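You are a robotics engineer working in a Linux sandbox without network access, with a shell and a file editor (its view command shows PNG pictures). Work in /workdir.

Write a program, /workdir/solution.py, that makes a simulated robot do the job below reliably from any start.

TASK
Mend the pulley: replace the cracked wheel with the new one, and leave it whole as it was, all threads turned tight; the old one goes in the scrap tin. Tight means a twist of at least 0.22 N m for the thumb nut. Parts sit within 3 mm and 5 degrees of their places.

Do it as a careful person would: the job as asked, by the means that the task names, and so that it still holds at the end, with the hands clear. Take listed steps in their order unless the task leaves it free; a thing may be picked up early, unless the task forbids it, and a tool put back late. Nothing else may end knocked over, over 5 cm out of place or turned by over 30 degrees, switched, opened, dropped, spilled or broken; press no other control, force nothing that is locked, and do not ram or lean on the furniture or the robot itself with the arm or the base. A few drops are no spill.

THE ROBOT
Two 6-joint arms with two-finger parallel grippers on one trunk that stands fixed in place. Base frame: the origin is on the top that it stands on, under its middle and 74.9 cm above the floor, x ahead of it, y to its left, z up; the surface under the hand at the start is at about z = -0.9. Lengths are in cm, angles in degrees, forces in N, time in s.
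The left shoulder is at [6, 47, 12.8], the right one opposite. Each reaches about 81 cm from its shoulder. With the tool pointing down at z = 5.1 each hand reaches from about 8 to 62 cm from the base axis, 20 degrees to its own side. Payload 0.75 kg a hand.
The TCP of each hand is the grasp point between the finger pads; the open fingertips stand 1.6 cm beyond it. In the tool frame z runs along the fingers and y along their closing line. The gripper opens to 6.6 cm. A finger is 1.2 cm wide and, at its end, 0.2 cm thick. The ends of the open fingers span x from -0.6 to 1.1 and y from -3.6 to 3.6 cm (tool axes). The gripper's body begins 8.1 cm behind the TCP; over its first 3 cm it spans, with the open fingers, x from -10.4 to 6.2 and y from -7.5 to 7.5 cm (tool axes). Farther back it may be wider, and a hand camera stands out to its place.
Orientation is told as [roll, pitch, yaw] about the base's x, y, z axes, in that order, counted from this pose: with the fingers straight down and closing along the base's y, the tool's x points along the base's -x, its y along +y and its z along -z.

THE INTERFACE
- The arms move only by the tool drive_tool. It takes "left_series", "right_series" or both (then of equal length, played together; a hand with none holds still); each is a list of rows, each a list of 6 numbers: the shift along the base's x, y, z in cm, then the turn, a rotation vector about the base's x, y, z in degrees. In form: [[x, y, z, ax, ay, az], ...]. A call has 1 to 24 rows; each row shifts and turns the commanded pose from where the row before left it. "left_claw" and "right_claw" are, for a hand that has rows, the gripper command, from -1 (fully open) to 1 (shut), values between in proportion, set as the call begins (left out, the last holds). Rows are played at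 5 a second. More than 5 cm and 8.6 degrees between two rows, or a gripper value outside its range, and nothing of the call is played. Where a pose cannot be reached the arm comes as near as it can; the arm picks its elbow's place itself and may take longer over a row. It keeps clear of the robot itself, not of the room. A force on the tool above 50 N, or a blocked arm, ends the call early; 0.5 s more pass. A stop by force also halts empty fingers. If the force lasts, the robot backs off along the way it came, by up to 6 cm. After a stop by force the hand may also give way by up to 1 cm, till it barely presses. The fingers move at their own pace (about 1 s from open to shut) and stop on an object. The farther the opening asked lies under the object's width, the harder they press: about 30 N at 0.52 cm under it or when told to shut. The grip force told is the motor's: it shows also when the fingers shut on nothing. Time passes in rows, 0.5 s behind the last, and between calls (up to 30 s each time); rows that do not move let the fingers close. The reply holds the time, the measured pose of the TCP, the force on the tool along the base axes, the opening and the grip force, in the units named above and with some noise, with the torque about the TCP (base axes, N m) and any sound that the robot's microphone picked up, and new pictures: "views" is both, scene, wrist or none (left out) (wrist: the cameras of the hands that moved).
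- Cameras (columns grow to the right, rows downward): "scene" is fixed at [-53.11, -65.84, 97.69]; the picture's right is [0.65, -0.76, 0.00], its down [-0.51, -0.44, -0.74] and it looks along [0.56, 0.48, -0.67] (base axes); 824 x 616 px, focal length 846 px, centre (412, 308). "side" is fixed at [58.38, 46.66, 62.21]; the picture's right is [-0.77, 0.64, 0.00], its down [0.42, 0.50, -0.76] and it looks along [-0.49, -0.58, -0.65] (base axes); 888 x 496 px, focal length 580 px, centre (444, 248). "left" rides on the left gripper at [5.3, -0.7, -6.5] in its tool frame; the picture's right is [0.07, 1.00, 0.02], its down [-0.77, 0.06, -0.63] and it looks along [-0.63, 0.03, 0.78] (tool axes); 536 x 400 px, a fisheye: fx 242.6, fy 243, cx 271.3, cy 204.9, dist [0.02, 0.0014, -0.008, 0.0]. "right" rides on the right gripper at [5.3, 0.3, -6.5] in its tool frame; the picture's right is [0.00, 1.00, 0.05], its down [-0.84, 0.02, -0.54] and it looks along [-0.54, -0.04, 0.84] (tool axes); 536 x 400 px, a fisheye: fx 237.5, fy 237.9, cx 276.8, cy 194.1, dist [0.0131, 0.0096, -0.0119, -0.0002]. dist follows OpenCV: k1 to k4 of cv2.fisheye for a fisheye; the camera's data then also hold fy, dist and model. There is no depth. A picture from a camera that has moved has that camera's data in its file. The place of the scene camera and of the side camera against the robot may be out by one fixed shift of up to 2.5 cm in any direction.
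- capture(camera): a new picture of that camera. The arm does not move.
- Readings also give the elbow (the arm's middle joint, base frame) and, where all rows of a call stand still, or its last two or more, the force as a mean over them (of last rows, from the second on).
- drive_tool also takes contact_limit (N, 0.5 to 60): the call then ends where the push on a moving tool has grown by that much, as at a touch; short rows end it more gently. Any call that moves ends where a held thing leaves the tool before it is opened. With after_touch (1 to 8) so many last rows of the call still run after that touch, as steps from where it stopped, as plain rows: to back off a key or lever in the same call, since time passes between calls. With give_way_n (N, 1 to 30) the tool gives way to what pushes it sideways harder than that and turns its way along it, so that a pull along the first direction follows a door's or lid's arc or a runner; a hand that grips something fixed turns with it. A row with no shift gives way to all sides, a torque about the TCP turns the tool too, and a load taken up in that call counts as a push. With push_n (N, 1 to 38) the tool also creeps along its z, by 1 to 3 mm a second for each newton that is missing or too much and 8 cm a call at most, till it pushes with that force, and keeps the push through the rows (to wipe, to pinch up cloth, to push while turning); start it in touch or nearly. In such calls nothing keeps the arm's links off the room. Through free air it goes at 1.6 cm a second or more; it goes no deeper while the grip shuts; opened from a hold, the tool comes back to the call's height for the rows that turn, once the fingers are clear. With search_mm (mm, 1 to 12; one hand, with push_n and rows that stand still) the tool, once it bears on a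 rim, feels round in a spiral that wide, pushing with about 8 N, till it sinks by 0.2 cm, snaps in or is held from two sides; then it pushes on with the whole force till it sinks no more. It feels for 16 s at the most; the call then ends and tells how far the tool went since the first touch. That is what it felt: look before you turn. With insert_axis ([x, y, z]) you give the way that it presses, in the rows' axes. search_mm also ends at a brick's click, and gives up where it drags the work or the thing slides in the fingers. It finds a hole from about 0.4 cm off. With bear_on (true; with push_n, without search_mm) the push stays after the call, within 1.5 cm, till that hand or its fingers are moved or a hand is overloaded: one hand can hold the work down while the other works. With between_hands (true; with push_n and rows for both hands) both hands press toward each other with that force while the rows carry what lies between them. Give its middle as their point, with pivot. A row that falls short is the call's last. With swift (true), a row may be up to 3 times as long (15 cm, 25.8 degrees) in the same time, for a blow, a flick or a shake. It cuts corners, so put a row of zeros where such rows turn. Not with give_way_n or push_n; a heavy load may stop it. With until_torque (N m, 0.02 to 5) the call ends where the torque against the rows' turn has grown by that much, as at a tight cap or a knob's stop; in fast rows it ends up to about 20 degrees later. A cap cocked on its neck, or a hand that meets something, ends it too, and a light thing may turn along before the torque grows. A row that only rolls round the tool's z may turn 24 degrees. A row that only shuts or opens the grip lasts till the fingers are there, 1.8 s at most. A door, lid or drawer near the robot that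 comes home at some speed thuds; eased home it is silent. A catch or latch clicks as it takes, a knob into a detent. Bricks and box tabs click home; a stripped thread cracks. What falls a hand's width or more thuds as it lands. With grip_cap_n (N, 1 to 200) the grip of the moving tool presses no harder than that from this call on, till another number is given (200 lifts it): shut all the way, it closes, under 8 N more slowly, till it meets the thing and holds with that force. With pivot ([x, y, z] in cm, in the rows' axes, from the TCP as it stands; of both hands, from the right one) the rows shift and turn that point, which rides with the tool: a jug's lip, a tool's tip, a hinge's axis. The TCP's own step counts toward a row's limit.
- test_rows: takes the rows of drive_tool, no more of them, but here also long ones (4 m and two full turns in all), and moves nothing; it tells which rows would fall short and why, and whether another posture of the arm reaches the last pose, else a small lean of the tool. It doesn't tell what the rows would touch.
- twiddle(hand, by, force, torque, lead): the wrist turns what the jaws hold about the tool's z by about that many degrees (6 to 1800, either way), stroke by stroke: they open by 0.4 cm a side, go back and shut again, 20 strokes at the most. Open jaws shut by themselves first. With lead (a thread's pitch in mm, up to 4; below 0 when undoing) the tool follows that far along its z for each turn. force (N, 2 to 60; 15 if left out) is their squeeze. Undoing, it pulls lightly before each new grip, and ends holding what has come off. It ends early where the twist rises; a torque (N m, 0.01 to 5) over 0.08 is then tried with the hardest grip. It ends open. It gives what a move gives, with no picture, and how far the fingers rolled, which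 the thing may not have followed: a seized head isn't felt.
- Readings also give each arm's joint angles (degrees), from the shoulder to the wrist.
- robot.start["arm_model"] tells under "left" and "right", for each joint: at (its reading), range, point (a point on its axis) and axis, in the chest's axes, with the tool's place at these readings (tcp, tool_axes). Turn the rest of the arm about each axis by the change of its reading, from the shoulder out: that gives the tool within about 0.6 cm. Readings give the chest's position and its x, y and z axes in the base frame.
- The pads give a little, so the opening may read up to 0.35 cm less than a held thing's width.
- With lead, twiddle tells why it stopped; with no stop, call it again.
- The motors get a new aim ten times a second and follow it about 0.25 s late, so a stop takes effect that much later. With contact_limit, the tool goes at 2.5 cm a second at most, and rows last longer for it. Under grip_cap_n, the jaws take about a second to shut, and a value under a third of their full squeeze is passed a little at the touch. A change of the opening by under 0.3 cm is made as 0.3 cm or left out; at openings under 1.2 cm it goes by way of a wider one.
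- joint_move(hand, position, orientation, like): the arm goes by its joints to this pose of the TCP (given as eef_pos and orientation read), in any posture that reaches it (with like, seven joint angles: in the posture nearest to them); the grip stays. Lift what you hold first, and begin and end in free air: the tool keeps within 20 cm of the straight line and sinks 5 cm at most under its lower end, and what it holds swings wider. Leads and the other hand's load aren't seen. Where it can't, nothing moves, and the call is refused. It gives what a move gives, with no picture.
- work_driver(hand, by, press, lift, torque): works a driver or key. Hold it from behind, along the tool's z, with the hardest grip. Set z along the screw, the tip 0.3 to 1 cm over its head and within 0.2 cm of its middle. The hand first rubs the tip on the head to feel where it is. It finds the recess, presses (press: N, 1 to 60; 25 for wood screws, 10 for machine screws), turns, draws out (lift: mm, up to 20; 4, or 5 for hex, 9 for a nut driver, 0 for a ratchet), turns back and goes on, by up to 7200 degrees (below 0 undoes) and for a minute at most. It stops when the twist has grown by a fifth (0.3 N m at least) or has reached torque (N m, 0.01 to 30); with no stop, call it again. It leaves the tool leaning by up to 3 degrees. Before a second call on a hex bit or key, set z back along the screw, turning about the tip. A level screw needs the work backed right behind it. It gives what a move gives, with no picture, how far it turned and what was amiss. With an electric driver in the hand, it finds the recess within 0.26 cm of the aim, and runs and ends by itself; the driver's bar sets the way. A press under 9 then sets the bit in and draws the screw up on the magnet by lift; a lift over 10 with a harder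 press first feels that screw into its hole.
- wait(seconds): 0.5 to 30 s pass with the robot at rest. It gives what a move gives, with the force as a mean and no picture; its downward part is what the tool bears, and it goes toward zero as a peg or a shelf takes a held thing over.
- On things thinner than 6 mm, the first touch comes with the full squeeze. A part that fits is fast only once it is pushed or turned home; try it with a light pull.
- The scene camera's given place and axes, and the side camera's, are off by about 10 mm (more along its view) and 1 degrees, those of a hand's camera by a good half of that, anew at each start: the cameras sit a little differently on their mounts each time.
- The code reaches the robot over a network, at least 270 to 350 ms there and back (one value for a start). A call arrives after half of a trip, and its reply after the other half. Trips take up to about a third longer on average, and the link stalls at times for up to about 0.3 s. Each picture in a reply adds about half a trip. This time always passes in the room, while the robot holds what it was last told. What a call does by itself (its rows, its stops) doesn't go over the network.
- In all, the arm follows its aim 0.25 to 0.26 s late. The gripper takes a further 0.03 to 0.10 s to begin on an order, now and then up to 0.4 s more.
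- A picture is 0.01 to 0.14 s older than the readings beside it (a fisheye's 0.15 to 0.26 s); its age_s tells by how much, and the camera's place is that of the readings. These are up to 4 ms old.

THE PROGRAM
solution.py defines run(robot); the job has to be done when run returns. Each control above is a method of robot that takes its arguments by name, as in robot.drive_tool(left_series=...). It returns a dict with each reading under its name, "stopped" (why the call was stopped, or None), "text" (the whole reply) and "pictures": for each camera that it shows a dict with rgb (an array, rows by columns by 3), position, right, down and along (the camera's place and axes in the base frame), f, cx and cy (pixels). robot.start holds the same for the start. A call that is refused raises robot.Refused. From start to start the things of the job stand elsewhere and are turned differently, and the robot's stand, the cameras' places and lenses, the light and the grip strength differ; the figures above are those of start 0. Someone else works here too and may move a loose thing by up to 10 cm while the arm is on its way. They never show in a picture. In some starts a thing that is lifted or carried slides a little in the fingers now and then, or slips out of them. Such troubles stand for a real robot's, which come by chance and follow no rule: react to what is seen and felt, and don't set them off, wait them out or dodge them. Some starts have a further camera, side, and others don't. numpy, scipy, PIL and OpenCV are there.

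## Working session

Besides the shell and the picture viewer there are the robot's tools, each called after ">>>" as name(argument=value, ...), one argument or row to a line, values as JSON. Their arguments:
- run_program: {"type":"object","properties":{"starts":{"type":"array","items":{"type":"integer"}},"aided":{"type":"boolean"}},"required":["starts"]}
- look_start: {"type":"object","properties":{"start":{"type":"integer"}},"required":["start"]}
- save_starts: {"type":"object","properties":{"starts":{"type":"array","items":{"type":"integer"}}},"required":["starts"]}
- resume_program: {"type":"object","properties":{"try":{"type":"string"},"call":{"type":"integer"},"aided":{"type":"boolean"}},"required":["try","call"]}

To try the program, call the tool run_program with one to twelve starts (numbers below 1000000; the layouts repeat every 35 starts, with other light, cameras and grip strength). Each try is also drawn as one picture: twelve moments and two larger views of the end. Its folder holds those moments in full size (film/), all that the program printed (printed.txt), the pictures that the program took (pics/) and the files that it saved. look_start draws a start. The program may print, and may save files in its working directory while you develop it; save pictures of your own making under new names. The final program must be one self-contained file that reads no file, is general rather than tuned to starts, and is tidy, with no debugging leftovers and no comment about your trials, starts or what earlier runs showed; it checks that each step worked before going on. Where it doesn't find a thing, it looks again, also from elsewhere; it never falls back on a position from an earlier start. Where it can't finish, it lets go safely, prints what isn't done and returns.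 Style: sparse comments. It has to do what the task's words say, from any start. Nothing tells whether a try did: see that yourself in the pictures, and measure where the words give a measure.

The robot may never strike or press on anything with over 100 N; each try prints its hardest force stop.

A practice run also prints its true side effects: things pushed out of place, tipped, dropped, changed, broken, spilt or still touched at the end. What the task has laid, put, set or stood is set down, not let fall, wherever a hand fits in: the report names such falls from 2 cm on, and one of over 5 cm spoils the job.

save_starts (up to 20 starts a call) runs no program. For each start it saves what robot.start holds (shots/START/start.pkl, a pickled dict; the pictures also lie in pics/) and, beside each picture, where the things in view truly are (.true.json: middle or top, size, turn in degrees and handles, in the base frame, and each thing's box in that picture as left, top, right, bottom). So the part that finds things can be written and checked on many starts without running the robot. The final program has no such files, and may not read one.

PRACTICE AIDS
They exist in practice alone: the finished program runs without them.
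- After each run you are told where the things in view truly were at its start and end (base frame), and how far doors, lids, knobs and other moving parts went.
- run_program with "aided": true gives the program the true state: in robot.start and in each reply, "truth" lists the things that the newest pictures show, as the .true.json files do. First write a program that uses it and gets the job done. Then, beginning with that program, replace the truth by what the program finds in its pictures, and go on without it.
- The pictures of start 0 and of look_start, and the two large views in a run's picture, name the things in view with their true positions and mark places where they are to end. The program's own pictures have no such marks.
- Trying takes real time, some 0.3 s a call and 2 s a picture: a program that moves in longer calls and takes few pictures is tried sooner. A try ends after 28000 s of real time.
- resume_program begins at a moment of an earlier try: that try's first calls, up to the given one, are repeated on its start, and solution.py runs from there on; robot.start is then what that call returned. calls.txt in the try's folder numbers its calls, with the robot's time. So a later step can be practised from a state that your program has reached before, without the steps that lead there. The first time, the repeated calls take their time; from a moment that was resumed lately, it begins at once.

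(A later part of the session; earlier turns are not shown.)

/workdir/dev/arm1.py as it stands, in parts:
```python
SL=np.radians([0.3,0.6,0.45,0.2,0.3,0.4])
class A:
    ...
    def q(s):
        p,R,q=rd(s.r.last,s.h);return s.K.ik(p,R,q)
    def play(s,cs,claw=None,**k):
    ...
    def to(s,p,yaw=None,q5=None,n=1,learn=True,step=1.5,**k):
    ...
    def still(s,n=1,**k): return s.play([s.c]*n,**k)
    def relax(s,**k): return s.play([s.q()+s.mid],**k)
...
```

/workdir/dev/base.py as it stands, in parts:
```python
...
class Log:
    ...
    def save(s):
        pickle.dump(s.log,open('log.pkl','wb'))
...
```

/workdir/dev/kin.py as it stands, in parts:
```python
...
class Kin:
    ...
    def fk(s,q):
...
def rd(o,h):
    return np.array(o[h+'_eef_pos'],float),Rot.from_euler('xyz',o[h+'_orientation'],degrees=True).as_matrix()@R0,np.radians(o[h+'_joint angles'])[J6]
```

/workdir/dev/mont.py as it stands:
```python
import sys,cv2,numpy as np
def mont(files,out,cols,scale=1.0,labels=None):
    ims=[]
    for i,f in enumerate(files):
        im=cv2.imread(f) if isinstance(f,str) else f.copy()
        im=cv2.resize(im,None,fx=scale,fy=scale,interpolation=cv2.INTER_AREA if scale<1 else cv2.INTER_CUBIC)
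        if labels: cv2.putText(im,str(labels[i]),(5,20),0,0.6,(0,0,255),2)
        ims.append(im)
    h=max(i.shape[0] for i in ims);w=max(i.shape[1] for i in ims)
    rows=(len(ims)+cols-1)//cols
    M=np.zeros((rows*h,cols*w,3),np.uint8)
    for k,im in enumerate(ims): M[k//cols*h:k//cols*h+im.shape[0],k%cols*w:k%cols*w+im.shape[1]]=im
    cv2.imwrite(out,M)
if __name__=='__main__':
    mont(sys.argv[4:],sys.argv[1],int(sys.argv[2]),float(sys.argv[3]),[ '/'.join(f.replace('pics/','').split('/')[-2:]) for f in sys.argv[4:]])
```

View /workdir/pics/m.jpg

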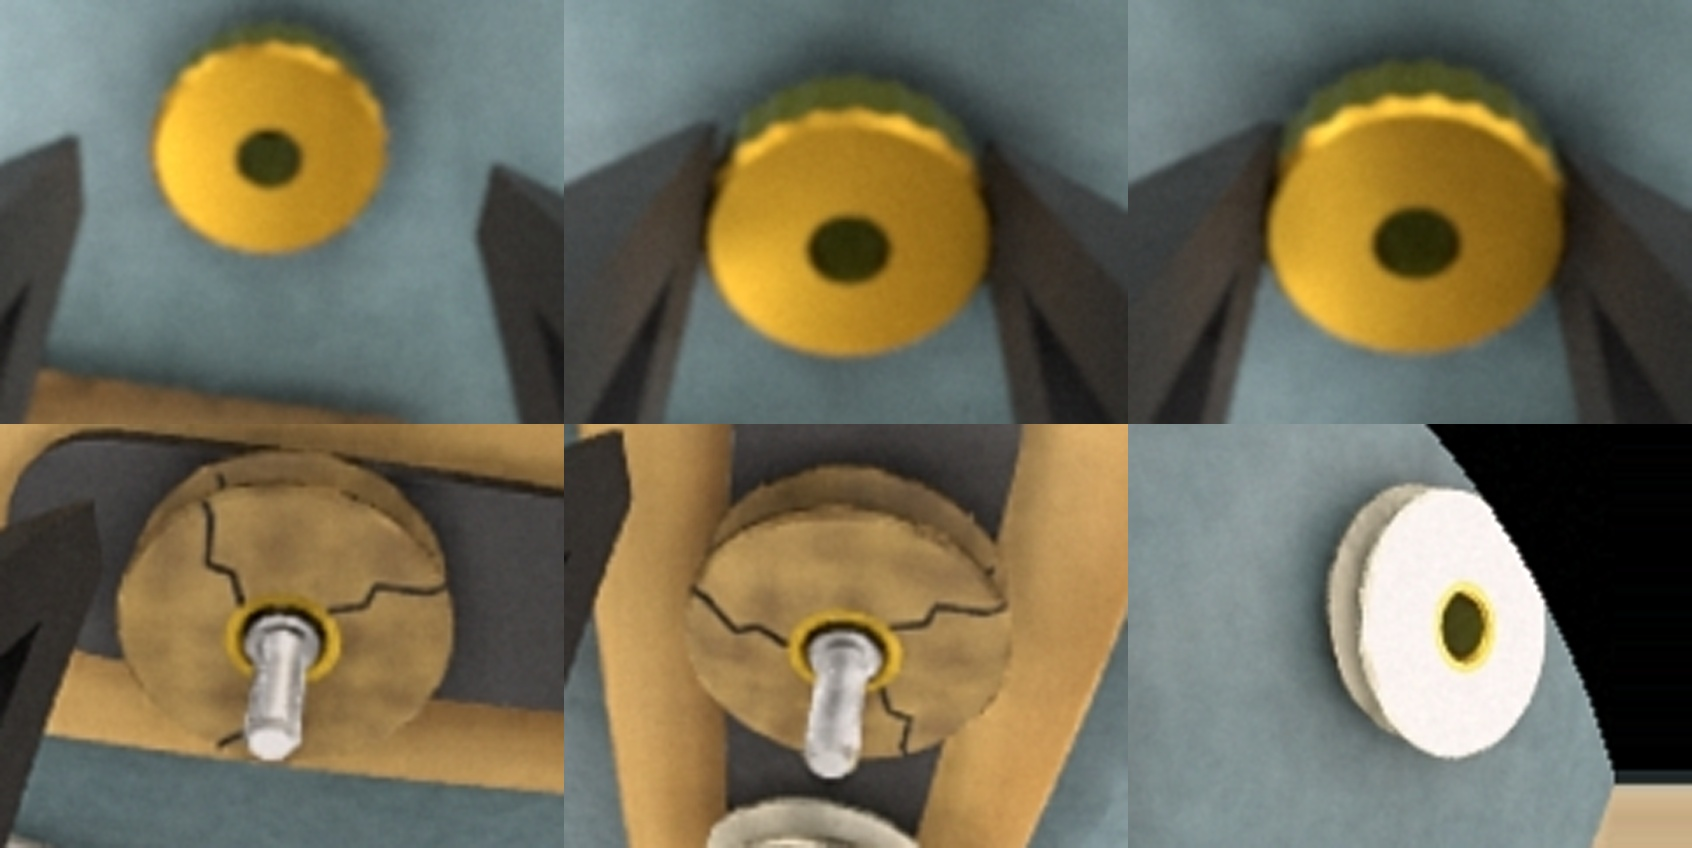

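```bash
cd /workdir; sed 's/^        print(len(s.r.log)-1.*$//' dev/arm1.py > /tmp/a.py; cat dev/base.py dev/kin.py /tmp/a.py > solution.py; cat >> solution.py <<'E'
def run(robot):
    r=Log(robot)
    try:
        st=np.array([t for t in robot.start['truth'] if t['name']=='pulley strap'][0]['centre'])
        arms={h:A(r,h) for h in('left','right')}
        for h,sg in(('left',1),('right',-1)):
            a=arms[h];p=a.K.fk(a.q())[0]
            a.to([22,sg*max(sg*p[1],10),max(26,p[2])],yaw=0,step=3)
            a.to([20,sg*22,25],yaw=0,step=3);a.still(views='wrist')
            a.to([7,sg*23,25],yaw=0,step=3);a.still(views='wrist')
            a.to([16,sg*31,25],yaw=0,step=3)
        r.capture(camera='scene')
        h='left' if st[1]>0 else 'right';a=arms[h];sg=np.sign(st[1])
        a.to([max(st[0],16),st[1],22],yaw=0,step=3);a.still(views='wrist')
        for y,w in((0,6.6),(-60,3),(-120,4.8),(-180,6.6),(-230,0.5),(60,6.6)):
            a.to(st+[0,0,7],yaw=y*sg,claw=w,step=2.5);a.still(2,views='wrist')
        a.to(st+[0,0,7],yaw=0,n=3);a.relax();c=a.c.copy()
        up=np.linalg.solve(a.K.fk(c)[2],[0,0,1,0,0,0])
        pats={'up':[c+up,c+2*up,c+2*up,c+up,c],
          'all':[c+3*SL*[1,-1,1,1,-1,1]]*3+[c],
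          'deg':[c+SL*[1,-1,1,1,-1,1]*k*(-1)**i for i,k in enumerate(np.linspace(2.5,0.7,8)) for _ in range(2)]+[c],
          'tiny':[c+1e-4,c+2e-4,c]}
        out={}
        for n,p in pats.items():
            Q=[];P=[]
            for i in range(6):
                o=a.play(p);Q.append(np.degrees(a.q()-c+a.mid));P.append(o[h+'_eef_pos'])
            out[n]=(np.array(Q),np.array(P))
        pickle.dump((h,out,{h:a.rec for h,a in arms.items()}),open('rec2.pkl','wb'))
    finally:
        r.save()
E
```

```text
(no output)
```

>>> run_program(
  starts=[1,3,10,20,24,31],
  aided=true,
)

```text
start 1: the program ran to its end; ended at 103 s after 54 calls; force stops 0; side effects: none; picture: runs/008_start1/film.png
truly, at the start (base frame, cm): wheel middle [17.0, 8.2, 4.1], turned -90.0 degrees; wheel middle [10.5, -11.8, 0.4], turned -64.0 degrees; pulley strap middle [17.0, 4.1, 5.4], turned -90.0 degrees; thumb nut middle [17.0, 8.2, 6.6], turned -90.0 degrees; thumb nut middle [17.0, 0.0, 6.6], turned -90.0 degrees; cracked wheel middle [17.0, 0.0, 4.1], turned -90.0 degrees; scrap tin top [32.5, -26.3, 0.1], turned -66.0 degrees; leaflet middle [48.3, 10.4, 12.8], turned -99.0 degrees; scrap tin middle [32.5, -26.3, 1.1], turned -66.0 degrees
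truly, at the end (base frame, cm): wheel middle [17.0, 8.2, 4.1], turned -90.0 degrees; wheel middle [10.5, -11.8, 0.4], turned -64.0 degrees; pulley strap middle [17.0, 4.1, 5.4], turned -90.0 degrees; thumb nut middle [17.0, 8.2, 6.6], turned -90.0 degrees; thumb nut middle [17.0, 0.0, 6.6], turned -90.0 degrees; cracked wheel middle [17.0, 0.0, 4.1], turned -90.0 degrees; scrap tin top [32.5, -26.3, 0.1], turned -66.0 degrees; scrap tin middle [32.5, -26.3, 1.1], turned -66.0 degrees; leaflet middle [48.3, 10.4, 12.8], turned -99.0 degrees

start 3: the program ran to its end; ended at 101 s after 54 calls; force stops 0; side effects: none; picture: runs/008_start3/film.png
truly, at the start (base frame, cm): wheel middle [28.9, -4.0, 0.3], turned -78.0 degrees; wheel middle [15.8, 8.7, 4.1], turned -83.0 degrees; pulley strap middle [15.3, 13.0, 5.5], turned -83.0 degrees; thumb nut middle [14.8, 17.3, 6.8], turned -83.0 degrees; thumb nut middle [15.8, 8.7, 6.8], turned -83.0 degrees; cracked wheel middle [14.8, 17.3, 4.1], turned -83.0 degrees; scrap tin top [31.8, -17.1, -0.1], turned -110.0 degrees; scrap tin middle [31.8, -17.1, 0.9], turned -110.0 degrees; leaflet middle [39.5, 23.6, 12.8], turned -90.0 degrees
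truly, at the end (base frame, cm): wheel middle [28.9, -4.0, 0.3], turned -78.0 degrees; wheel middle [15.8, 8.7, 4.1], turned -83.0 degrees; pulley strap middle [15.3, 13.0, 5.5], turned -83.0 degrees; thumb nut middle [14.8, 17.3, 6.8], turned -83.0 degrees; thumb nut middle [15.8, 8.7, 6.8], turned -83.0 degrees; cracked wheel middle [14.8, 17.3, 4.1], turned -83.0 degrees; scrap tin top [31.8, -17.1, -0.1], turned -110.0 degrees; leaflet middle [39.5, 23.6, 12.8], turned -90.0 degrees; scrap tin middle [31.8, -17.1, 0.9], turned -110.0 degrees

start 10: the program ran to its end; ended at 103 s after 54 calls; force stops 0; side effects: none; picture: runs/008_start10/film.png
truly, at the start (base frame, cm): wheel middle [17.9, 11.0, 4.9], turned -84.0 degrees; wheel middle [33.0, -9.1, 0.7], turned 52.0 degrees; pulley strap middle [18.4, 6.3, 6.5], turned -84.0 degrees; thumb nut middle [17.9, 11.0, 7.9], turned -84.0 degrees; thumb nut middle [18.9, 1.6, 7.9], turned -84.0 degrees; cracked wheel middle [18.9, 1.6, 4.9], turned -84.0 degrees; scrap tin top [19.0, -25.6, 0.2], turned -115.0 degrees; leaflet middle [52.1, 7.2, 13.6], turned -82.0 degrees; scrap tin middle [19.0, -25.6, 1.2], turned -115.0 degrees
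truly, at the end (base frame, cm): wheel middle [17.9, 11.0, 4.9], turned -84.0 degrees; wheel middle [33.0, -9.1, 0.7], turned 52.0 degrees; pulley strap middle [18.4, 6.3, 6.5], turned -84.0 degrees; thumb nut middle [17.9, 11.0, 7.9], turned -84.0 degrees; thumb nut middle [18.9, 1.6, 7.9], turned -84.0 degrees; cracked wheel middle [18.9, 1.6, 4.9], turned -84.0 degrees; scrap tin top [19.0, -25.6, 0.2], turned -115.0 degrees; scrap tin middle [19.0, -25.6, 1.2], turned -115.0 degrees; leaflet middle [52.1, 7.2, 13.6], turned -82.0 degrees

start 20: the program ran to its end; ended at 104 s after 53 calls; force stops 0; side effects: none; picture: runs/008_start20/film.png
truly, at the start (base frame, cm): wheel middle [24.0, -7.0, -0.1], turned -55.0 degrees; wheel middle [10.9, -6.2, 3.5], turned 84.0 degrees; pulley strap middle [10.4, -10.3, 4.9], turned 84.0 degrees; thumb nut middle [10.0, -14.3, 6.1], turned 84.0 degrees; thumb nut middle [10.9, -6.2, 6.1], turned 84.0 degrees; cracked wheel middle [10.0, -14.3, 3.5], turned 84.0 degrees; scrap tin top [13.3, 19.2, -0.4], turned -7.0 degrees; scrap tin middle [13.3, 19.2, 0.6], turned -7.0 degrees
truly, at the end (base frame, cm): wheel middle [24.0, -7.0, -0.1], turned -55.0 degrees; wheel middle [10.9, -6.2, 3.5], turned 84.0 degrees; pulley strap middle [10.4, -10.3, 4.9], turned 84.0 degrees; thumb nut middle [10.0, -14.3, 6.1], turned 84.0 degrees; thumb nut middle [10.9, -6.2, 6.1], turned 84.0 degrees; cracked wheel middle [10.0, -14.3, 3.5], turned 84.0 degrees; scrap tin top [13.3, 19.2, -0.4], turned -7.0 degrees; scrap tin middle [13.3, 19.2, 0.6], turned -7.0 degrees; leaflet middle [-22.8, -14.2, 12.9], turned 76.0 degrees

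start 24: the program ran to its end; ended at 105 s after 55 calls; force stops 0; side effects: none; picture: runs/008_start24/film.png
truly, at the start (base frame, cm): wheel middle [32.9, 26.4, -0.2], turned -118.0 degrees; wheel middle [15.6, 1.8, 4.0], turned 84.0 degrees; pulley strap middle [15.1, -2.9, 5.6], turned 84.0 degrees; thumb nut middle [14.6, -7.6, 6.9], turned 84.0 degrees; thumb nut middle [15.6, 1.8, 6.9], turned 84.0 degrees; cracked wheel middle [14.6, -7.6, 4.0], turned 84.0 degrees; scrap tin top [8.4, 31.3, -0.6], turned -173.0 degrees; scrap tin middle [8.4, 31.3, 0.4], turned -173.0 degrees
truly, at the end (base frame, cm): wheel middle [32.9, 26.4, -0.2], turned -118.0 degrees; wheel middle [15.6, 1.8, 4.0], turned 84.0 degrees; pulley strap middle [15.1, -2.9, 5.6], turned 84.0 degrees; thumb nut middle [14.6, -7.6, 6.9], turned 84.0 degrees; thumb nut middle [15.6, 1.8, 6.9], turned 84.0 degrees; cracked wheel middle [14.6, -7.6, 4.0], turned 84.0 degrees; scrap tin top [8.4, 31.3, -0.6], turned -173.0 degrees; scrap tin middle [8.4, 31.3, 0.4], turned -173.0 degrees; leaflet middle [-19.8, 11.9, 12.8], turned 84.0 degrees

start 31: the program ran to its end; ended at 102 s after 55 calls; force stops 0; side effects: none; picture: runs/008_start31/film.png
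truly, at the start (base frame, cm): wheel middle [6.0, -8.4, 0.4], turned -8.0 degrees; wheel middle [16.9, -2.1, 4.5], turned -93.0 degrees; pulley strap middle [17.2, 2.5, 6.1], turned -93.0 degrees; thumb nut middle [17.4, 7.2, 7.4], turned -93.0 degrees; thumb nut middle [16.9, -2.1, 7.4], turned -93.0 degrees; cracked wheel middle [17.4, 7.2, 4.5], turned -93.0 degrees; scrap tin top [1.8, -21.4, 0.0], turned -165.0 degrees; leaflet middle [38.8, 3.3, 12.3], turned -75.0 degrees; scrap tin middle [1.8, -21.4, 1.0], turned -165.0 degrees
truly, at the end (base frame, cm): wheel middle [6.0, -8.4, 0.4], turned -8.0 degrees; wheel middle [16.9, -2.1, 4.5], turned -93.0 degrees; pulley strap middle [17.2, 2.5, 6.1], turned -93.0 degrees; thumb nut middle [17.4, 7.2, 7.4], turned -93.0 degrees; thumb nut middle [16.9, -2.1, 7.4], turned -93.0 degrees; cracked wheel middle [17.4, 7.2, 4.5], turned -93.0 degrees; scrap tin top [1.8, -21.4, 0.0], turned -165.0 degrees; leaflet middle [38.8, 3.3, 12.3], turned -75.0 degrees; scrap tin middle [1.8, -21.4, 1.0], turned -165.0 degrees
```

```bash
cd /workdir; cat > dev/a5.py <<'E'
import sys,pickle,glob,numpy as np
np.set_printoptions(precision=2,suppress=True,linewidth=200)
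for d in sorted(glob.glob('runs/*/rec2.pkl')):
    h,out,rec=pickle.load(open(d,'rb'));print(d,h)
    for n,(Q,P) in out.items(): print(n,Q.mean(0),Q.std(0),P.std(0))
E
python3 dev/a5.py
```

```text
runs/008_start1/rec2.pkl left
up [-0.   -0.05 -0.6  -0.08  0.42  0.02] [0.03 0.07 0.19 0.04 0.13 0.04] [0.02 0.07 0.11]
all [ 0.25 -0.5   0.45 -0.05 -0.09  0.45] [0.1  0.12 0.15 0.09 0.11 0.11] [0.07 0.03 0.07]
deg [-0.02  0.3  -0.08 -0.2   0.07  0.09] [0.14 0.18 0.18 0.08 0.04 0.2 ] [0.08 0.08 0.08]
tiny [ 0.21  0.41 -0.19 -0.29  0.1   0.48] [0.   0.01 0.02 0.01 0.04 0.  ] [0.   0.01 0.  ]
runs/008_start10/rec2.pkl left
up [ 0.   -0.14 -0.46 -0.06  0.12  0.02] [0.02 0.02 0.1  0.02 0.13 0.02] [0.01 0.01 0.05]
all [ 0.37 -0.63  0.6   0.12 -0.23  0.33] [0.05 0.11 0.09 0.08 0.18 0.07] [0.02 0.04 0.05]
deg [ 0.12  0.13  0.05 -0.02  0.11  0.01] [0.05 0.05 0.06 0.11 0.04 0.07] [0.05 0.02 0.03]
tiny [ 0.16  0.08  0.19  0.04 -0.04  0.06] [0. 0. 0. 0. 0. 0.] [0. 0. 0.]
runs/008_start20/rec2.pkl right
up [-0.02 -0.65 -0.55  0.02  0.11 -0.33] [0.01 0.09 0.1  0.   0.16 0.01] [0.01 0.04 0.07]
all [ 0.25 -0.74  0.63  0.18 -0.25 -0.03] [0.1  0.08 0.11 0.13 0.11 0.17] [0.04 0.04 0.05]
deg [ 0.02 -0.07  0.11  0.01  0.05 -0.35] [0.09 0.09 0.08 0.07 0.08 0.18] [0.04 0.04 0.04]
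tiny [ 0.02  0.07 -0.05  0.1   0.02 -0.61] [0.01 0.02 0.01 0.01 0.06 0.01] [0.   0.02 0.01]
runs/008_start24/rec2.pkl right
up [ 0.06  0.02 -0.35 -0.04 -0.14  0.07] [0.02 0.02 0.12 0.04 0.09 0.03] [0.02 0.03 0.07]
all [ 0.68 -0.39  0.52  0.16 -0.29  0.41] [0.08 0.11 0.17 0.12 0.21 0.09] [0.03 0.04 0.02]
deg [ 0.15  0.2   0.12  0.13 -0.09  0.02] [0.06 0.07 0.12 0.04 0.18 0.08] [0.04 0.05 0.1 ]
tiny [ 0.14  0.13  0.01  0.12 -0.22  0.11] [0. 0. 0. 0. 0. 0.] [0. 0. 0.]
runs/008_start3/rec2.pkl left
up [ 0.04 -0.72 -0.22  0.05  0.05 -0.18] [0.03 0.05 0.08 0.03 0.14 0.04] [0.01 0.03 0.06]
all [ 0.43 -0.79  0.91  0.29 -0.42  0.02] [0.06 0.12 0.16 0.1  0.1  0.13] [0.04 0.05 0.05]
deg [ 0.1  -0.08  0.01  0.01  0.04 -0.13] [0.06 0.11 0.17 0.05 0.2  0.12] [0.02 0.07 0.06]
tiny [ 0.13 -0.09 -0.17 -0.02 -0.05 -0.07] [0.   0.01 0.01 0.   0.   0.  ] [0. 0. 0.]
runs/008_start31/rec2.pkl left
up [-0.02  0.03 -0.67 -0.    0.25 -0.  ] [0.01 0.03 0.17 0.02 0.13 0.04] [0.   0.04 0.09]
all [ 0.33 -0.91  0.54  0.22 -0.22  0.23] [0.07 0.17 0.19 0.07 0.17 0.13] [0.05 0.07 0.07]
deg [-0.13 -0.14 -0.02 -0.03 -0.01 -0.28] [0.06 0.07 0.15 0.12 0.19 0.09] [0.09 0.06 0.05]
tiny [-0.02 -0.09 -0.26  0.17  0.08 -0.25] [0.   0.01 0.01 0.   0.01 0.  ] [0. 0. 0.]
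```

```bash
cd /workdir; mkdir -p src; cat > src/10_geom.py <<'E'
"""Replace the cracked wheel of the airer pulley. Lengths in cm, angles in radians."""
import cv2
import numpy as np
from scipy.optimize import least_squares
from scipy.spatial.transform import Rotation

DEG = np.pi / 180
UP = np.array([0.0, 0.0, 1.0])
FINGERS_DOWN = np.diag([-1.0, 1.0, -1.0])


class Trouble(Exception):
    """A step did not work."""


# ---------------------------------------------------------------- geometry

def frame(position=(0, 0, 0), rotation=None):
    pose = np.eye(4)
    pose[:3, 3] = position
    if rotation is not None:
        pose[:3, :3] = rotation
    return pose


def turn(vector):
    return cv2.Rodrigues(np.array(vector, float))[0]


def turn_of(rotation):
    return Rotation.from_matrix(rotation).as_rotvec()


def level(position, yaw=0.0):
    return frame(position, turn(UP * yaw))


def hand_down(position, yaw):
    return frame(position, turn(UP * yaw) @ FINGERS_DOWN)


def yaw_of(pose):
    return np.arctan2(-pose[0, 1], pose[1, 1])


def inverse(pose):
    return frame(-pose[:3, 3] @ pose[:3, :3], pose[:3, :3].T)


def carry(pose, points):
    return np.asarray(points, float) @ pose[:3, :3].T + pose[:3, 3]


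def nudged(pose, change):
    """The pose shifted by change[:3] and turned on the spot by change[3:]."""
    rotation = turn(change[3:6]) if len(change) > 3 else np.eye(3)
    return frame(pose[:3, 3] + change[:3], rotation @ pose[:3, :3])


def gap(pose, origin):
    return np.r_[pose[:3, 3] - origin[:3, 3], turn_of(pose[:3, :3] @ origin[:3, :3].T)]


def wrap(angle, period=2 * np.pi):
    return (angle + period / 2) % period - period / 2


def norm(vectors):
    return np.linalg.norm(vectors, axis=-1)


def at_height(xy, z):
    xy = np.asarray(xy, float)
    return np.concatenate([xy, np.broadcast_to(z, xy.shape[:-1])[..., None]], -1)


class Prism:
    """An upright box with rounded corners; a disc is the fully rounded case."""

    def __init__(self, half, radius, low, high, centre=(0, 0)):
        self.half, self.centre = np.array(half, float), np.array(centre, float)
        self.radius, self.low, self.high = radius, low, high

    def distance(self, xy):
        d = np.abs(xy - self.centre) - self.half + self.radius
        return norm(np.maximum(d, 0)) + np.minimum(d.max(-1), 0) - self.radius

    def outline(self, count):
        """Evenly spread rim points and their outward normals."""
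        core, arc = self.half - self.radius, self.radius * np.pi / 2
        ends = np.cumsum(np.array([0, arc, 2 * core[0], arc, 2 * core[1], arc, 2 * core[0], arc, 2 * core[1]]) + 1e-9)
        way = (np.arange(count) + 0.5) / count * ends[-1]
        angle = np.interp(way, ends, np.array([0, 1, 1, 2, 2, 3, 3, 4, 4]) * np.pi / 2)
        x = np.interp(way, ends, [1, 1, -1, -1, -1, -1, 1, 1, 1])
        y = np.interp(way, ends, [1, 1, 1, 1, -1, -1, -1, -1, 1])
        normals = np.c_[np.cos(angle), np.sin(angle)]
        return self.centre + np.c_[x, y] * core + self.radius * normals, normals

    def hides(self, points, eye, margin=0.25):
        hidden = np.zeros(len(points), bool)
        for z in np.linspace(self.low, self.high, 4):
            part = (z - points[:, 2]) / (eye[2] - points[:, 2])
            crossing = points[:, :2] + part[:, None] * (eye[:2] - points[:, :2])
            hidden |= (part > 0) & (part < 1) & (self.distance(crossing) < margin)
        return hidden


def disc(radius, low, high, centre=(0, 0)):
    return Prism((radius, radius), radius, low, high, centre)


class Shot:
    """A picture and the pose of its camera."""

    def __init__(self, picture, pose=None):
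        self.rgb = picture["rgb"].astype(np.float32)
        self.focal = np.array([picture["f"], picture.get("fy", picture["f"])])
        self.centre = np.array([picture["cx"], picture["cy"]])
        self.dist = picture["dist"] if picture.get("model") == "fisheye" else None
        axes = np.array([picture["right"], picture["down"], picture["along"]]).T
        self.pose = frame(picture["position"], Rotation.from_matrix(axes).as_matrix()) if pose is None else pose
        self.clear = np.ones(self.rgb.shape[:2], np.float32)

    def pixels(self, points, pose=None):
        p = carry(inverse(self.pose if pose is None else pose), points)
        if self.dist is None:
            scale = 1 / np.maximum(p[..., 2], 1e-3)
        else:
            radius = np.hypot(p[..., 0], p[..., 1]) + 1e-9
            angle = np.arctan2(radius, p[..., 2])
            scale = angle * np.polyval([*self.dist[::-1], 1], np.minimum(angle, 1.4) ** 2) / radius
        return self.centre + self.focal * p[..., :2] * scale[..., None]


def sample(image, pixels):
    grid = np.clip(pixels, -9, 9999).astype(np.float32)
    if grid.ndim == 2:
        return cv2.remap(image, grid[None], None, cv2.INTER_LINEAR)[0]
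    return cv2.remap(image, grid, None, cv2.INTER_LINEAR)
E
cat > dev/lib.py <<'E'
import glob,json,pickle,sys,time
sys.path.insert(0,'/workdir/dev')
for _f in sorted(glob.glob('/workdir/src/*.py')): exec(compile(open(_f).read(),_f,'exec'))
from mont import mont
np.set_printoptions(precision=2,suppress=True,linewidth=200)
def truth(i):
    T={}
    for j in (i%35,i%35+35):
      for f in glob.glob(f'/workdir/shots/{j}/pics/*.true.json'):
        for t in json.load(open(f))['things']:
            if 'centre' not in t: continue
            n=t['name']
            if n=='wheel': n='new' if t['centre'][2]<2 else 'good'
            T[n]=t
    T['s']=T['pulley strap']['size'][0]/13.2;T['z0']=T['new']['foot_top_z'][0]
    T['B']=level([*T['pulley strap']['centre'][:2],T['z0']],(T['pulley strap']['yaw']%180)*DEG)
    return T
def start(i): return pickle.load(open(f'/workdir/shots/{i}/start.pkl','rb'))
def bgr(x): return np.clip(x[...,::-1],0,255).astype(np.uint8).copy()
E
cat > dev/c1.py <<'E'
from lib import *
S={}
ims=[]
for i in range(40):
    T=truth(i);s=T['s'];st=start(i)
    for c in('scene','side'):
        sh=Shot(st['pictures'][c])
        vis={t['name'] for t in json.load(open(f'shots/{i}/pics/000_{c}.true.json'))['things']}
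        if len(vis)<5: continue
        ring=lambda r:disc(r,0,0).outline(16)[0]
        P={'table':carry(T['B'],at_height(Prism((19,11),3,0,0).outline(60)[0],0)),
         'wood':carry(T['B'],s*at_height(Prism((10.5,3.8),1,0,0).outline(40)[0],2.9)),
         'brass':carry(T['B'],s*at_height(np.r_[ring(.9)+[4.4,0],ring(.9)-[4.4,0]],8.2)),
         'dark':carry(T['B'],s*at_height(ring(.9)*[2,1],6.6)),
         'new':at_height(ring(1.7)+T['new']['centre'][:2],T['z0']+1.5),
         'tin':at_height(ring(2.5)+T['scrap tin']['centre'][:2],T['z0']+1.5)}
        lg=np.log(sh.rgb+8)
        y=lg[...,1]-lg[...,2]
        offs=np.mgrid[-24:25,-24:25].reshape(2,-1).T
        px=sh.pixels(P['brass']);pd=sh.pixels(P['dark']);pw=sh.pixels(P['wood'])
        o=offs[np.argmax(sample(y+lg[...,1],px[None]+offs[:,None]).mean(1)-sample(lg[...,0],pd[None]+offs[:,None]).mean(1)+sample(y,pw[None]+offs[:,None]).mean(1))]
        S.setdefault('off',[]).append([*o,0])
        for k,p in P.items():
            l=np.median(sample(lg,sh.pixels(p)+o),0);f=np.array([l[1],l[0]-l[1],l[1]-l[2]])
            if k=='table':t=f
            S.setdefault(k,[]).append(f);S.setdefault(k+'-t',[]).append(f-t)
for k,v in S.items(): print(k.ljust(8),*np.percentile(v,[0,5,50,95,100],axis=0).T)
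E
PYTHONPATH=dev python3 dev/c1.py; python3 dev/mont.py pics/m.jpg 5 0.66 $(for i in 3 20 24 31; do ls runs/008_start$i/pics/*{left,right}.png | grep -v 000_ | sort | head -5; done)
```

```text
Traceback (most recent call last):
  File "/workdir/dev/c1.py", line 1, in <module>
    from lib import *
  File "/workdir/dev/lib.py", line 3, in <module>
    for _f in sorted(glob.glob('/workdir/src/*.py')): exec(compile(open(_f).read(),_f,'exec'))
                                                      ~~~~^^^^^^^^^^^^^^^^^^^^^^^^^^^^^^^^^^^^
  File "/workdir/src/10_geom.py", line 2, in <module>
    import cv2
ModuleNotFoundError: No module named 'cv2'
```

View /workdir/pics/m.jpg

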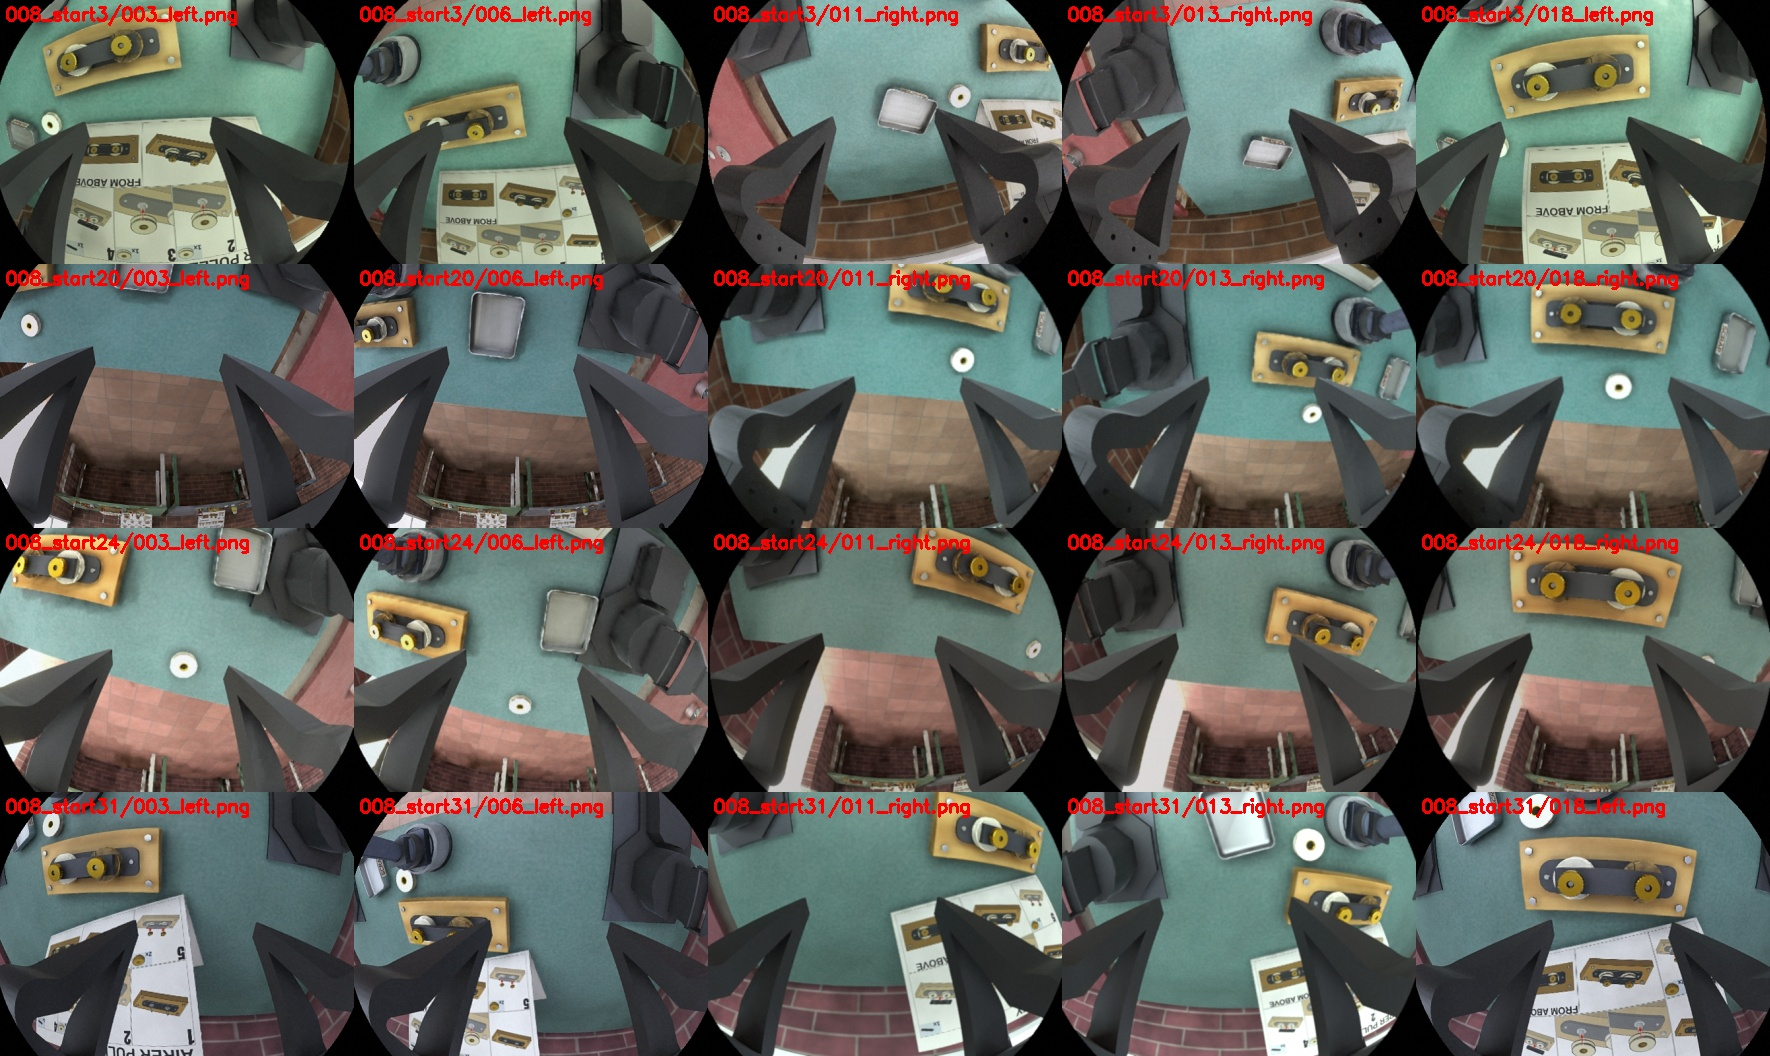

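```bash
cd /workdir; python3 dev/c1.py; cat > dev/c2.py <<'E'
from lib import *
from kin import rd
A=[]
for i in range(40):
    st=start(i)
    for h in('left','right'):
        p,R,q=rd(st,h);E=inverse(frame(p,R))@Shot(st['pictures'][h]).pose
        A.append([*E[:3,3],np.degrees(np.arctan2(-E[0,2],E[2,2])),np.degrees(E[1,2]),np.degrees(E[0,0])])
print(np.percentile(A,[0,10,50,90,100],axis=0))
E
python3 dev/c2.py
```

```text
[[ 4.32 -0.96 -6.9  29.99 -5.67 -9.11]
 [ 4.49 -0.74 -6.81 30.92 -3.84 -5.54]
 [ 4.98  0.06 -6.54 35.08  0.41  0.36]
 [ 5.44  0.65 -6.29 38.96  5.12  7.26]
 [ 5.66  0.98 -6.02 39.95  5.85  9.36]]Traceback (most recent call last):
  File "/workdir/dev/c1.py", line 16, in <module>
    'tin':at_height(ring(2.5)+T['scrap tin']['centre'][:2],T['z0']+1.5)}
                              ~^^^^^^^^^^^^^
KeyError: 'scrap tin'
```

```bash
cd /workdir; python3 - <<'E'
s=open('dev/lib.py').read()
s=s.replace("            if 'centre' not in t: continue\n","            if 'centre' not in t:\n                T.setdefault(t['name'],dict(t,centre=t['top']));continue\n")
open('dev/lib.py','w').write(s)
E
python3 dev/c1.py
```

```text
off      [-23. -18.   0.  20.  24.] [-21.   -15.05   1.    11.05  18.  ] [0. 0. 0. 0. 0.]
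table    [4.43 4.56 5.   5.24 5.38] [-0.35 -0.3  -0.19 -0.09 -0.08] [-0.1  -0.07  0.03  0.14  0.18]
table-t  [0. 0. 0. 0. 0.] [0. 0. 0. 0. 0.] [0. 0. 0. 0. 0.]
wood     [4.18 4.43 4.97 5.23 5.43] [-0.06  0.15  0.24  0.34  0.4 ] [0.13 0.25 0.39 0.62 0.7 ]
wood-t   [-0.59 -0.25 -0.03  0.12  0.28] [0.03 0.35 0.44 0.51 0.53] [-0.02  0.16  0.37  0.59  0.69]
brass    [4.59 4.87 5.23 5.5  5.57] [-0.01  0.05  0.19  0.33  0.36] [0.2  0.49 0.84 1.3  1.69]
brass-t  [-0.64 -0.16  0.24  0.64  0.9 ] [0.15 0.23 0.38 0.53 0.56] [0.04 0.42 0.82 1.26 1.71]
dark     [3.83 4.05 4.45 4.74 4.83] [-0.19 -0.07  0.    0.11  0.12] [-0.13 -0.07  0.01  0.09  0.12]
dark-t   [-1.45 -0.69 -0.52 -0.26 -0.08] [0.12 0.15 0.2  0.27 0.32] [-0.13 -0.11 -0.03  0.04  0.11]
new      [4.32 5.06 5.5  5.57 5.57] [-0.16 -0.05  0.    0.09  0.16] [-0.16 -0.06  0.01  0.15  0.26]
new-t    [-0.61  0.04  0.51  0.79  0.89] [-0.07  0.12  0.21  0.3   0.35] [-0.19 -0.11  0.01  0.11  0.24]
tin      [4.15 4.71 5.13 5.47 5.51] [-0.19 -0.07  0.    0.1   0.14] [-0.14 -0.08  0.04  0.13  0.14]
tin-t    [-0.88 -0.16  0.16  0.42  0.62] [0.1  0.14 0.2  0.26 0.31] [-0.14 -0.08  0.01  0.07  0.1 ]
```

```bash
cd /workdir; cat > dev/c3.py <<'E'
from lib import *
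from kin import rd
# finger silhouettes from the start pictures, mapped on the plane of the inner face
acc={1:[],-1:[]}
X,Z=np.meshgrid(np.arange(-4,4,.02),np.arange(3,-8,-.02))
for i in range(40):
    st=start(i)
    for h in('left','right'):
        p,R,q=rd(st,h);sh=Shot(st['pictures'][h]);E=inverse(frame(p,R))@sh.pose
        for sg in(1,-1):
            acc[sg].append(sample(sh.rgb,sh.pixels(np.stack([X,X*0+sg*3.3,Z],-1),E)))
ims=[bgr(np.median(acc[1]+acc[-1],0)*1.5)]+[bgr(acc[s][k]*1.5) for k,s in((0,1),(0,-1),(1,1))]
for im in ims:
    for x in range(0,400,50):cv2.line(im,(x,0),(x,550),(0,0,255) if x==200 else (0,160,0),1)
    for x in range(0,550,50):cv2.line(im,(0,x),(400,x),(0,0,255) if x==150 else (0,160,0),1)
mont(ims,'pics/m.jpg',4)
E
python3 dev/c3.py
```

```text
(no output)
```

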